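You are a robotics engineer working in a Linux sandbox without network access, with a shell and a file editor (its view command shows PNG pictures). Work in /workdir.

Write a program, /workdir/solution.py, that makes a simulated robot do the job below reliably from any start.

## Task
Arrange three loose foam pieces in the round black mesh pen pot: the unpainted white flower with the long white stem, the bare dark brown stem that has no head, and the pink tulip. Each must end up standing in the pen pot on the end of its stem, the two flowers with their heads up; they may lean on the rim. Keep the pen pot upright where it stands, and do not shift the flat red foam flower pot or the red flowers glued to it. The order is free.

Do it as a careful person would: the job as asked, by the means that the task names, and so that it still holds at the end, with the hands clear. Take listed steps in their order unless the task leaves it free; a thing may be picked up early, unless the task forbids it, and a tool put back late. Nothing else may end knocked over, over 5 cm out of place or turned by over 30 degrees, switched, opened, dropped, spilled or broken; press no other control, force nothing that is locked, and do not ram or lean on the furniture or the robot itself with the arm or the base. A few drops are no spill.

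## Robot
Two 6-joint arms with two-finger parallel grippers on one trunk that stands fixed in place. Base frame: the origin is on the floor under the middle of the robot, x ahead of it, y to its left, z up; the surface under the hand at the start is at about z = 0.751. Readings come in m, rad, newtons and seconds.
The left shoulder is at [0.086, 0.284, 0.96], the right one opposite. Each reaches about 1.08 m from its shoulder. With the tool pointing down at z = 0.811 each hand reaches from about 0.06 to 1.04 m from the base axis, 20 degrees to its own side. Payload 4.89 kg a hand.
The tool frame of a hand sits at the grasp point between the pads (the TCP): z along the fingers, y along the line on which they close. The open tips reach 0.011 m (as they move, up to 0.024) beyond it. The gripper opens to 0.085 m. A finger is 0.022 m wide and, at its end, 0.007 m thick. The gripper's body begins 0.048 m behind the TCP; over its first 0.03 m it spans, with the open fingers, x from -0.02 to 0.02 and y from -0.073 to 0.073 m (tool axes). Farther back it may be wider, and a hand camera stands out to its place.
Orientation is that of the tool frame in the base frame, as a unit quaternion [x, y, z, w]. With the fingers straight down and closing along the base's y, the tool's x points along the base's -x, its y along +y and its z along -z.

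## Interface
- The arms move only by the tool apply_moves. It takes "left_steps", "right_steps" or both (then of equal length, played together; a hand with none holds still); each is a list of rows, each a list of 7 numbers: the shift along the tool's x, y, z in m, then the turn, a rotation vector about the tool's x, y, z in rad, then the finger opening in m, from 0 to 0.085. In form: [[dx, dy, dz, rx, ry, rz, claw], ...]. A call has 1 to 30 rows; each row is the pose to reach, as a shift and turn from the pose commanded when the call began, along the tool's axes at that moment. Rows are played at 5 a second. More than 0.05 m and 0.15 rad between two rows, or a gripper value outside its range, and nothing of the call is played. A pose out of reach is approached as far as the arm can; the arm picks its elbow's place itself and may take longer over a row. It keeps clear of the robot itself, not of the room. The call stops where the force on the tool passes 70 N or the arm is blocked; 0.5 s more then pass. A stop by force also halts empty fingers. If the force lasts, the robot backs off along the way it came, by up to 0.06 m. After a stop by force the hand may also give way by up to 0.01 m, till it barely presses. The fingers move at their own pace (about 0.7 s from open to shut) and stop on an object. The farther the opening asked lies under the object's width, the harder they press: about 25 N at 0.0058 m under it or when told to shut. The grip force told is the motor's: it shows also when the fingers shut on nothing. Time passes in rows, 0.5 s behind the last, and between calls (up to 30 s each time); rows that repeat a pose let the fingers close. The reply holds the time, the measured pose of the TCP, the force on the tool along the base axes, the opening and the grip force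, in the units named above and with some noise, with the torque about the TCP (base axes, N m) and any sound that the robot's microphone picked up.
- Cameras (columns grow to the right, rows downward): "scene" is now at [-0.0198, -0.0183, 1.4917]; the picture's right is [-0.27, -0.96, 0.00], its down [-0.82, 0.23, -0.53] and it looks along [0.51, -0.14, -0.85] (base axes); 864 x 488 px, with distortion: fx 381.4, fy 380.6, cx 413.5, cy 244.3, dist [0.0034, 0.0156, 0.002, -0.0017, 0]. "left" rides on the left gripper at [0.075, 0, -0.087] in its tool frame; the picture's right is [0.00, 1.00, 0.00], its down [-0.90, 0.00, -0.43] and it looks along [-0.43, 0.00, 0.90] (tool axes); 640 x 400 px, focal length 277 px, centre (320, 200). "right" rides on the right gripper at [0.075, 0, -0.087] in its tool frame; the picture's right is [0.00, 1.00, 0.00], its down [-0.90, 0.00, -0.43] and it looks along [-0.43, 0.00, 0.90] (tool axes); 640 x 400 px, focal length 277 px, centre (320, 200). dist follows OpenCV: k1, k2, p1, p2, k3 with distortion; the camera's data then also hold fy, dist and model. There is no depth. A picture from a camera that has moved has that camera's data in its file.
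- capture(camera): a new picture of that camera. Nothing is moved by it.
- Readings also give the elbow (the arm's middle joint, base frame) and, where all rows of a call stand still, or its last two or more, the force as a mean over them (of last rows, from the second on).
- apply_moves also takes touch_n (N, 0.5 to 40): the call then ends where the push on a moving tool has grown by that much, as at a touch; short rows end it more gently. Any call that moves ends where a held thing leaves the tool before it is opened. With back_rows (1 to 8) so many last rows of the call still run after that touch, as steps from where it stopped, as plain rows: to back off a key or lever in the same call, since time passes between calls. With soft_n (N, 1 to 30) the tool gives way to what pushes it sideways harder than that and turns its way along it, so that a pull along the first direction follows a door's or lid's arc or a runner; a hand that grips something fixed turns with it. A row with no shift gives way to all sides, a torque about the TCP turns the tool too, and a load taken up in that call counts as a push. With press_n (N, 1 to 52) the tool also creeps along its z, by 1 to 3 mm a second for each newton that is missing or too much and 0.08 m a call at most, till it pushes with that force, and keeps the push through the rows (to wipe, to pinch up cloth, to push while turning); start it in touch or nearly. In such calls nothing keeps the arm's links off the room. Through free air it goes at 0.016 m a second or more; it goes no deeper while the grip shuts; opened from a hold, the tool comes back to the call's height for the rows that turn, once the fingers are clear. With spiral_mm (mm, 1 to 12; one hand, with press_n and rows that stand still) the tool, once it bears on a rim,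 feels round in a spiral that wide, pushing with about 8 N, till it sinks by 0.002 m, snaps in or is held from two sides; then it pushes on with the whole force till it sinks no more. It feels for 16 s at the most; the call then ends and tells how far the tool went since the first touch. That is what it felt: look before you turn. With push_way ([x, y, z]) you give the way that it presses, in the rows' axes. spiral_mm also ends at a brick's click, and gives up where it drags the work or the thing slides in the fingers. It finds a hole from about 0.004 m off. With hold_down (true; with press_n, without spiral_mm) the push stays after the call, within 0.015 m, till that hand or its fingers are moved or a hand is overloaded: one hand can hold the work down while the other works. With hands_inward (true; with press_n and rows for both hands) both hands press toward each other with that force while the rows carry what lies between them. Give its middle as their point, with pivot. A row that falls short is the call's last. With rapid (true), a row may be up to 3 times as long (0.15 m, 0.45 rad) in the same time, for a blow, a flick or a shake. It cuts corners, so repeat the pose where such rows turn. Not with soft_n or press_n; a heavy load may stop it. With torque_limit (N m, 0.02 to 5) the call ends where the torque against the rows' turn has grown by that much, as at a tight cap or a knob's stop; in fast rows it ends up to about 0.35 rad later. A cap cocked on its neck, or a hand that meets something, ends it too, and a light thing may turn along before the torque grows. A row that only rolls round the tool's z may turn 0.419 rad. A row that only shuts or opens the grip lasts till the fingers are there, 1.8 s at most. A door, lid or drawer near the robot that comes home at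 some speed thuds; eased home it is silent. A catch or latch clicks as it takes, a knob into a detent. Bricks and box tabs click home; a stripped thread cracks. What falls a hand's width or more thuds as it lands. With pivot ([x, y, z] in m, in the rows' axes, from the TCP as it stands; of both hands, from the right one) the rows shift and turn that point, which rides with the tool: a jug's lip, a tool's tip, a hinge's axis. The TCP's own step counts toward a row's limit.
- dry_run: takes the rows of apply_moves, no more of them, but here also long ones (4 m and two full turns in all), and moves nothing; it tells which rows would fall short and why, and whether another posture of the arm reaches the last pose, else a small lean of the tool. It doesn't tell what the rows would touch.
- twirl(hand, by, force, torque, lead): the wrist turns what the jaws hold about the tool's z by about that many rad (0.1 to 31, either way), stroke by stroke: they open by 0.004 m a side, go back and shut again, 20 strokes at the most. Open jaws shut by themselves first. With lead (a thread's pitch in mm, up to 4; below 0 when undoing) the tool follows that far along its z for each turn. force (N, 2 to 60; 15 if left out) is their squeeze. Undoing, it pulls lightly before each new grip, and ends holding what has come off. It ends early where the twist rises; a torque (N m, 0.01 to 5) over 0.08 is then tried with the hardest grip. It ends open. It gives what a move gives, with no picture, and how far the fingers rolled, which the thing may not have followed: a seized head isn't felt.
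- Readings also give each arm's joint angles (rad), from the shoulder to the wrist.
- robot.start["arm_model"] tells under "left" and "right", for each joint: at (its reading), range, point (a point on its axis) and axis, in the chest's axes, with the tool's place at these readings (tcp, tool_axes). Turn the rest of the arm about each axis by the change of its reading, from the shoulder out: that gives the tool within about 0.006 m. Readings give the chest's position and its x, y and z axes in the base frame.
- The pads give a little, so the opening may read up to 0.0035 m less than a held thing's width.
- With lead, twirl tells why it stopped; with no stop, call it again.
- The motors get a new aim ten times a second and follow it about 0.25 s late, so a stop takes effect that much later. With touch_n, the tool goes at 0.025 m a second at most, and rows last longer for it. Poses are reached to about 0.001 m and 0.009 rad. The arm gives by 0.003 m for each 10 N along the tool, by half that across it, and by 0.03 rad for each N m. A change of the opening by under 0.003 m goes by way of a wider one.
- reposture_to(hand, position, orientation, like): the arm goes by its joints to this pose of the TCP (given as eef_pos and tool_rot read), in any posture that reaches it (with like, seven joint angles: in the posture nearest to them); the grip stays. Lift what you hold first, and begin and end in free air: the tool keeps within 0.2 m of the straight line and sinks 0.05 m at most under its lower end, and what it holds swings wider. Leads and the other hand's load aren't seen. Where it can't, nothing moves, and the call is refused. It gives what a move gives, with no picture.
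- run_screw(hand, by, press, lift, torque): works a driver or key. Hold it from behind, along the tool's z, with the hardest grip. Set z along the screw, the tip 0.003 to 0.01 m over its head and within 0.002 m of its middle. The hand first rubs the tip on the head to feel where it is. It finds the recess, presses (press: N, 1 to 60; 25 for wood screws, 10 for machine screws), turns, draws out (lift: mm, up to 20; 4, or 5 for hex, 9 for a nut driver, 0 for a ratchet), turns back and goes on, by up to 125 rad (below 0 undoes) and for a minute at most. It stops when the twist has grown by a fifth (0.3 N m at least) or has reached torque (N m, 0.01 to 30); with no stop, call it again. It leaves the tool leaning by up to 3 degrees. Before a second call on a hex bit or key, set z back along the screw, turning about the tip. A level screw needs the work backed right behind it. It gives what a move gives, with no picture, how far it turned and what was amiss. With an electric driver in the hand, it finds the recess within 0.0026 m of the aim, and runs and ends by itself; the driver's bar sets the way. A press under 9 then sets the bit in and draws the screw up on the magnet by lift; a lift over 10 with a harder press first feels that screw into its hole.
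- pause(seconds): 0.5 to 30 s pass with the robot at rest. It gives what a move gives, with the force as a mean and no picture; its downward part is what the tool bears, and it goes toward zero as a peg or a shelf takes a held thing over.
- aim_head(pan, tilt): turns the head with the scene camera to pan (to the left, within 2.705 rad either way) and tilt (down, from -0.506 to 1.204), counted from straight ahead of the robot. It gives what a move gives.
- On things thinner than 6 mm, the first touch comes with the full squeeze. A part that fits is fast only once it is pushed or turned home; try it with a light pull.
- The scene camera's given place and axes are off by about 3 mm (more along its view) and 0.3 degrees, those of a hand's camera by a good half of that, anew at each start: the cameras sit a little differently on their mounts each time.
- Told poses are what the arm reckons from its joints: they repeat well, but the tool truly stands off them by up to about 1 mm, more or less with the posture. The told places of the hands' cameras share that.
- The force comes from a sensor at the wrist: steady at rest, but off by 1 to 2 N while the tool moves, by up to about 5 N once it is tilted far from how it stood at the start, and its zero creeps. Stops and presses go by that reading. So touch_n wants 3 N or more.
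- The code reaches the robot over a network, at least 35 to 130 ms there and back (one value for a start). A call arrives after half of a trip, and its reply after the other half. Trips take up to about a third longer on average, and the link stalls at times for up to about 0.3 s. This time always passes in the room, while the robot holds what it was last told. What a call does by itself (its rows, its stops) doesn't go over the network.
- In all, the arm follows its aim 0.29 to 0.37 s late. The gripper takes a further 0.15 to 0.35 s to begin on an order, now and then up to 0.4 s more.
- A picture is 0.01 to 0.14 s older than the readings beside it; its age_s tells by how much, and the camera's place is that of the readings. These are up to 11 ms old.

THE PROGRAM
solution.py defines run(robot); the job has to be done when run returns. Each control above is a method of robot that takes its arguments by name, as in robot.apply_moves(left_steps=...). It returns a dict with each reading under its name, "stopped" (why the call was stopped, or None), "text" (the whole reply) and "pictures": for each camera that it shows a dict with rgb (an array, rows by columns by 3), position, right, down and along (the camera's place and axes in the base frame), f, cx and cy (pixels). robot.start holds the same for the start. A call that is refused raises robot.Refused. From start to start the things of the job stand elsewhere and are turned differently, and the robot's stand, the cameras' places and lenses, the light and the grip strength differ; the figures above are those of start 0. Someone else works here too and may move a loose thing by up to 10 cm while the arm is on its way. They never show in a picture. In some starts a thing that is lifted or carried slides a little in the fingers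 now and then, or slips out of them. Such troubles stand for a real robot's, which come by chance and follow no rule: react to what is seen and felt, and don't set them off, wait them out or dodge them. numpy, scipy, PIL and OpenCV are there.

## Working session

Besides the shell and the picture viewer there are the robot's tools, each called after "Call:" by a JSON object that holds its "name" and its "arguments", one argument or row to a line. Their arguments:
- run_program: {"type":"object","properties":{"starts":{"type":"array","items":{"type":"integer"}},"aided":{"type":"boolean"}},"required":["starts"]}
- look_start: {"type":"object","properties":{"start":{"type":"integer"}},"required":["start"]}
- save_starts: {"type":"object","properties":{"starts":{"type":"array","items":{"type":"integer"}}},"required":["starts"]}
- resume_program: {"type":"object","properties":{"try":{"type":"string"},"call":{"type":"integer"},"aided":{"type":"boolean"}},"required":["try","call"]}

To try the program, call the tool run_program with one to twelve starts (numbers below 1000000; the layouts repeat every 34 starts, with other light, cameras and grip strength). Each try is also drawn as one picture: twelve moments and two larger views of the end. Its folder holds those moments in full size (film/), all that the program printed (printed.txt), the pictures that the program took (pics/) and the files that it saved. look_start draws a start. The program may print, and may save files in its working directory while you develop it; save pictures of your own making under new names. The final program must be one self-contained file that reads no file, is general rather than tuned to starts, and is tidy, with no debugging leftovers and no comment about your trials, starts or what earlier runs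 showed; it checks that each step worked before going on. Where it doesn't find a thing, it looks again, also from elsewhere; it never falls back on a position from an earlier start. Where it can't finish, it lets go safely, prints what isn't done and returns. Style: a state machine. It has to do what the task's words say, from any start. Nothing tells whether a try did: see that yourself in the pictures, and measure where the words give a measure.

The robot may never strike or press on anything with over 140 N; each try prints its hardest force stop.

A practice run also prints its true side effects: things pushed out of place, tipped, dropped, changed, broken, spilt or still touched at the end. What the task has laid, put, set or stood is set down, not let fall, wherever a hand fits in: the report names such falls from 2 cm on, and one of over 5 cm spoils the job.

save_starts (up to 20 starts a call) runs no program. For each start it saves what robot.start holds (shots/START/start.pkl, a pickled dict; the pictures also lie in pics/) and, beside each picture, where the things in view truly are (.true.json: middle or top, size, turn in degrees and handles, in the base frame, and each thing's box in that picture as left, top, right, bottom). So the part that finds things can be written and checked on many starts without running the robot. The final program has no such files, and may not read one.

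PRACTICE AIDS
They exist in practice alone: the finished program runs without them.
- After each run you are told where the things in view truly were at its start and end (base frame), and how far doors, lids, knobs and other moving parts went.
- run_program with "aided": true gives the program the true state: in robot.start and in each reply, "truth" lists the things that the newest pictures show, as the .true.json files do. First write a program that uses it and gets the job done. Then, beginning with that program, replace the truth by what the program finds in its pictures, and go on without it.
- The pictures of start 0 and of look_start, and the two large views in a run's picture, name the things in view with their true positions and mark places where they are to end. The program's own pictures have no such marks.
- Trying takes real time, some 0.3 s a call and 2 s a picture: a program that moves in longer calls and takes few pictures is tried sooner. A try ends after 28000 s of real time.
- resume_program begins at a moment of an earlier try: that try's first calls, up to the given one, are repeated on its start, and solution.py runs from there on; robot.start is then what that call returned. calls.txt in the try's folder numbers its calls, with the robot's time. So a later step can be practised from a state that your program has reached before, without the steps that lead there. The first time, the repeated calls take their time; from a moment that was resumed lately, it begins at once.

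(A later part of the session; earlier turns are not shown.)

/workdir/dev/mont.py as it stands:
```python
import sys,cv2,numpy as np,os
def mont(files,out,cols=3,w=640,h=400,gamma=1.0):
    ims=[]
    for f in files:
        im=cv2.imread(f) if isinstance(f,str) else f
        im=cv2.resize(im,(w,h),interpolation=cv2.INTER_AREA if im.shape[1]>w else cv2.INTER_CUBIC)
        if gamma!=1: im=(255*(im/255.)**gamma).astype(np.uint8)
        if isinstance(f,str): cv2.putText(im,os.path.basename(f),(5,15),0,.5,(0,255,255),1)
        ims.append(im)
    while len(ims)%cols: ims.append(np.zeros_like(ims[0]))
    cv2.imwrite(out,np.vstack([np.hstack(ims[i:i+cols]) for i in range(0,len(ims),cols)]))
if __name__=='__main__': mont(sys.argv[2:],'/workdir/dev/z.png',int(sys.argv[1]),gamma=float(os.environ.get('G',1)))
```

```bash
cd /workdir; cut -c1-230 runs/004_start1/printed.txt | head -60; head -20 runs/004_start1/calls.txt | cut -c1-200
```

```text
left t 2.8 to [0.3776 0.126  1.0265] err [ 0.2  0.2 -0. ] [-0.0025  0.0048 -0.0003] F [-0.2, -0.5, 1.4] open 0.0851 0.1 q [0.223, -0.34, 0.0, 2.262, 2.147, 1.223, -1.042] None [] 2.3
right t 8.0 to [ 0.7144 -0.0069  0.9767] err [-0.6  0.2 -0.4] [-0.0002 -0.0013  0.0016] F [0.0, 0.0, -1.7] open 0.0316 0.1 q [0.593, 0.693, 0.0, 1.288, 2.229, 2.274, -2.571] None [] 4.2
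right t 9.3 to [0.7157 0.0049 0.8542] err [-0.1  0.3 -0.1] [-0.0007  0.0002  0.0039] F [1.2, 0.3, -2.0] open 0.0316 0.1 q [0.606, 0.859, 0.0, 1.333, 2.431, 2.278, -2.553] None [] 2.2
   TRUE pre unpainted foam flower [0.398, -0.238, 0.755] -136.0 0 [0.75, 0.76]
   TRUE pre foam stem [0.37, 0.2, 0.755] -16.0 0 [0.75, 0.76]
   TRUE pre foam tulip [0.698, 0.004, 0.799] 89.0 26 [0.771, 0.827]
right t 11.7 to [ 0.7144 -0.0069  0.8267] err [-0.3  0.1  0.3] [-0.0007  0.0002  0.0039] F [0.2, -0.1, -1.9] open 0.0316 0.1 q [0.592, 0.881, 0.0, 1.377, 2.508, 2.274, -2.571] None [] 2.1
right t 13.6 to [ 0.7144 -0.0069  0.8267] err [-0.3  0.1  0.4] [-0.0007  0.0002  0.0039] F [-0.1, 0.1, -1.8] open 0.0151 42.3 q [0.592, 0.881, 0.0, 1.377, 2.508, 2.274, -2.571] None [] 3.2
   TRUE grip unpainted foam flower [0.398, -0.238, 0.755] -136.0 0 [0.75, 0.76]
   TRUE grip foam stem [0.37, 0.2, 0.755] -16.0 0 [0.75, 0.76]
   TRUE grip foam tulip [0.698, 0.005, 0.8] 90.0 22 [0.775, 0.825]
   TRUE grip pen pot [0.414, 0.008, 0.799] 103.0 0 [0.75, 0.848]
right t 15.5 to [ 0.7144 -0.0069  0.8667] err [-0.2  0.  -0.4] [-0.0007  0.0002  0.0039] F [0.3, -0.1, -2.0] open 0.0148 42.5 q [0.592, 0.824, 0.0, 1.367, 2.442, 2.274, -2.571] None [] 2.8
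right t 17.2 to [ 0.7144 -0.0069  1.0467] err [-0.2 -0.1  0.1] [-0.0007  0.0002  0.0039] F [-0.3, 0.4, -2.5] open 0.0148 42.4 q [0.592, 0.635, 0.0, 1.196, 2.079, 2.274, -2.571] None [] 2.4
   TRUE lift unpainted foam flower [0.398, -0.238, 0.755] -136.0 0 [0.75, 0.76]
   TRUE lift foam stem [0.37, 0.2, 0.755] -16.0 0 [0.75, 0.76]
   TRUE lift foam tulip [0.699, 0.005, 1.02] 89.0 22 [0.995, 1.045]
   TRUE lift pen pot [0.414, 0.008, 0.799] 103.0 0 [0.75, 0.848]
tulip a -0.02074038303442689 lean 25.496621883321634
right t 21.4 to [0.4368 0.0011 1.0472] err [ 0.2 -0.   0.3] [ 0.0019  0.0019 -0.0003] F [-0.5, 0.8, 1.8] open 0.0148 42.9 q [0.202, 0.04, 0.0, 2.091, 2.169, 0.579, -1.203] None [] 6.0
   TRUE hover unpainted foam flower [0.398, -0.238, 0.755] -136.0 0 [0.75, 0.76]
   TRUE hover foam stem [0.37, 0.2, 0.755] -16.0 0 [0.75, 0.76]
   TRUE hover foam tulip [0.46, 0.022, 1.06] -2.0 89 [0.884, 1.237]
   TRUE hover pen pot [0.414, 0.008, 0.799] 103.0 0 [0.75, 0.848]
   TRUE hover unpainted foam flower [0.398, -0.238, 0.755] -136.0 0 [0.75, 0.76]
   TRUE hover foam stem [0.37, 0.2, 0.755] -16.0 0 [0.75, 0.76]
   TRUE hover foam tulip [0.46, 0.022, 1.061] -2.0 89 [0.884, 1.237]
   TRUE hover pen pot [0.414, 0.008, 0.799] 103.0 0 [0.75, 0.848]
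right t 27.3 to [0.4368 0.0011 0.9222] err [0.4 0.2 0.1] [0.0008 0.0032 0.0005] F [-0.2, 1.3, 1.9] open 0.0143 42.7 q [0.204, 0.283, 0.0, 2.229, 2.548, 0.579, -1.204] None [] 7.1
   TRUE down unpainted foam flower [0.398, -0.238, 0.755] -136.0 0 [0.75, 0.76]
   TRUE down foam stem [0.37, 0.2, 0.755] -16.0 0 [0.75, 0.76]
   TRUE down foam tulip [0.46, 0.022, 0.935] -2.0 89 [0.759, 1.112]
   TRUE down pen pot [0.414, 0.008, 0.799] 103.0 0 [0.75, 0.848]
right t 28.8 to [0.4531 0.0011 0.9139] err [0.3 0.1 0.4] [ 0.0007 -0.      0.0001] F [-0.4, 0.5, 3.0] open 0.0143 42.9 q [0.187, 0.34, 0.0, 2.129, 2.307, 0.545, -1.239] None [] 1.7
right t 30.1 to [0.4679 0.0011 0.9002] err [ 0.3 -0.   0.6] [ 0.0004 -0.0017 -0.0001] F [-0.2, 0.2, 3.1] open 0.0143 42.9 q [0.173, 0.417, 0.0, 2.028, 2.079, 0.515, -1.281] None [] 1.9
   TRUE lean unpainted foam flower [0.398, -0.238, 0.755] -136.0 0 [0.75, 0.76]
   TRUE lean foam stem [0.37, 0.2, 0.755] -16.0 0 [0.75, 0.76]
   TRUE lean foam tulip [0.494, 0.021, 0.905] -2.0 89 [0.731, 1.079]
   TRUE lean pen pot [0.414, 0.008, 0.799] 103.0 0 [0.75, 0.848]
expected [0.49342405 0.023      0.90544857]
right t 32.2 to [0.4679 0.0011 0.9002] err [ 0.1 -0.   0.4] [ 0.0018 -0.0007 -0.0004] F [-0.2, 0.5, 2.9] open 0.0204 0.1 q [0.173, 0.417, 0.0, 2.028, 2.079, 0.515, -1.281] None [] 2.1
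right t 33.9 to [0.4679 0.0011 0.9002] err [ 0.1 -0.   0.4] [ 0.0018 -0.0007 -0.0004] F [-0.2, 0.3, 3.0] open 0.0403 0.0 q [0.173, 0.417, 0.0, 2.028, 2.079, 0.515, -1.281] None [] 1.6
   TRUE open unpainted foam flower [0.398, -0.238, 0.755] -136.0 0 [0.75, 0.76]
   TRUE open foam stem [0.37, 0.2, 0.755] -16.0 0 [0.75, 0.76]
   TRUE open foam tulip [0.499, 0.017, 0.89] 7.0 91 [0.721, 1.06]
   TRUE open pen pot [0.414, 0.008, 0.799] 103.0 0 [0.75, 0.848]
right t 35.7 to [ 0.4842 -0.0401  0.9233] err [-0.5 -0.1  0.1] [ 0.004  -0.0029  0.001 ] F [-0.6, 0.5, 2.2] open 0.0403 0.0 q [0.089, 0.36, 0.0, 1.991, 1.857, 0.55, -1.428] None [] 1.2
right t 37.0 to [ 0.507  -0.0979  1.0056] err [-0.2 -0.2  0.1] [ 0.0038 -0.0018 -0.0004] F [-0.7, 0.3, 2.1] open 0.0403 0.0 q [-0.023, 0.241, 0.0, 1.852, 1.459, 0.611, -1.599] None [] 1.1
   TRUE clear unpainted foam flower [0.398, -0.238, 0.755] -136.0 0 [0.75, 0.76]
   TRUE clear foam stem [0.37, 0.2, 0.755] -16.0 0 [0.75, 0.76]
   TRUE clear foam tulip [0.499, 0.017, 0.89] 7.0 91 [0.721, 1.06]
   TRUE clear pen pot [0.414, 0.008, 0.799] 103.0 0 [0.75, 0.848]
right t 41.0 to [ 0.4123 -0.2719  0.9269] err [0.3 0.1 0.2] [-0.0017 -0.0015  0.0021] F [0.8, -0.1, 1.8] open 0.0325 0.1 q [-0.164, 0.051, 0.0, 2.077, 1.597, 1.279, 0.456] None [] 2.8
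right t 42.4 to [ 0.4123 -0.2719  0.8069] err [ 0.4  0.2 -0.2] [0.0001 0.0023 0.0007] F [0.2, -1.1, 2.3] open 0.0325 0.1 q [-0.162, 0.279, 0.0, 2.208, 1.955, 1.279, 0.454] None [] 1.8
   TRUE pre unpainted foam flower [0.398, -0.238, 0.755] -136.0 0 [0.75, 0.76]
   TRUE pre foam stem [0.37, 0.2, 0.755] -16.0 0 [0.75, 0.76]
   TRUE pre foam tulip [0.499, 0.017, 0.89] 7.0 91 [0.721, 1.06]
   TRUE pre pen pot [0.414, 0.008, 0.799] 103.0 0 [0.75, 0.848]
right t 44.8 to [ 0.4123 -0.2719  0.7769] err [0.3 0.1 0.2] [-0.0012 -0.0013  0.0003] F [0.3, 0.1, 2.2] open 0.0325 0.0 q [-0.162, 0.351, 0.0, 2.229, 2.049, 1.279, 0.454] None [] 1.8
right t 46.7 to [ 0.4123 -0.2719  0.7769] err [0.3 0.1 0.5] [-0.0012 -0.0013  0.0003] F [0.2, -0.3, 2.9] open 0.0115 42.6 q [-0.162, 0.351, 0.0, 2.229, 2.047, 1.281, 0.454] None [] 2.0
1 2.8 s apply_moves
2 2.8 s capture
3 8.0 s apply_moves
4 9.3 s apply_moves
5 9.4 s capture
6 11.7 s apply_moves
7 13.6 s apply_moves
8 13.7 s capture
9 15.5 s apply_moves
10 17.2 s apply_moves
11 17.3 s capture
12 21.4 s apply_moves
13 21.5 s capture
14 21.6 s capture
15 27.3 s apply_moves
16 27.5 s capture
17 28.8 s apply_moves
18 30.1 s apply_moves
19 30.2 s capture
20 32.2 s apply_moves
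```

```bash
cd /workdir; P=runs/004_start1/pics; python3 dev/mont.py 3 $P/006_right.png $P/034_right.png $P/016_left.png $P/044_left.png $P/048_left.png $P/051_left.png $P/030_left.png $P/058_left.png $P/065_right.png
```

```text
(no output)
```

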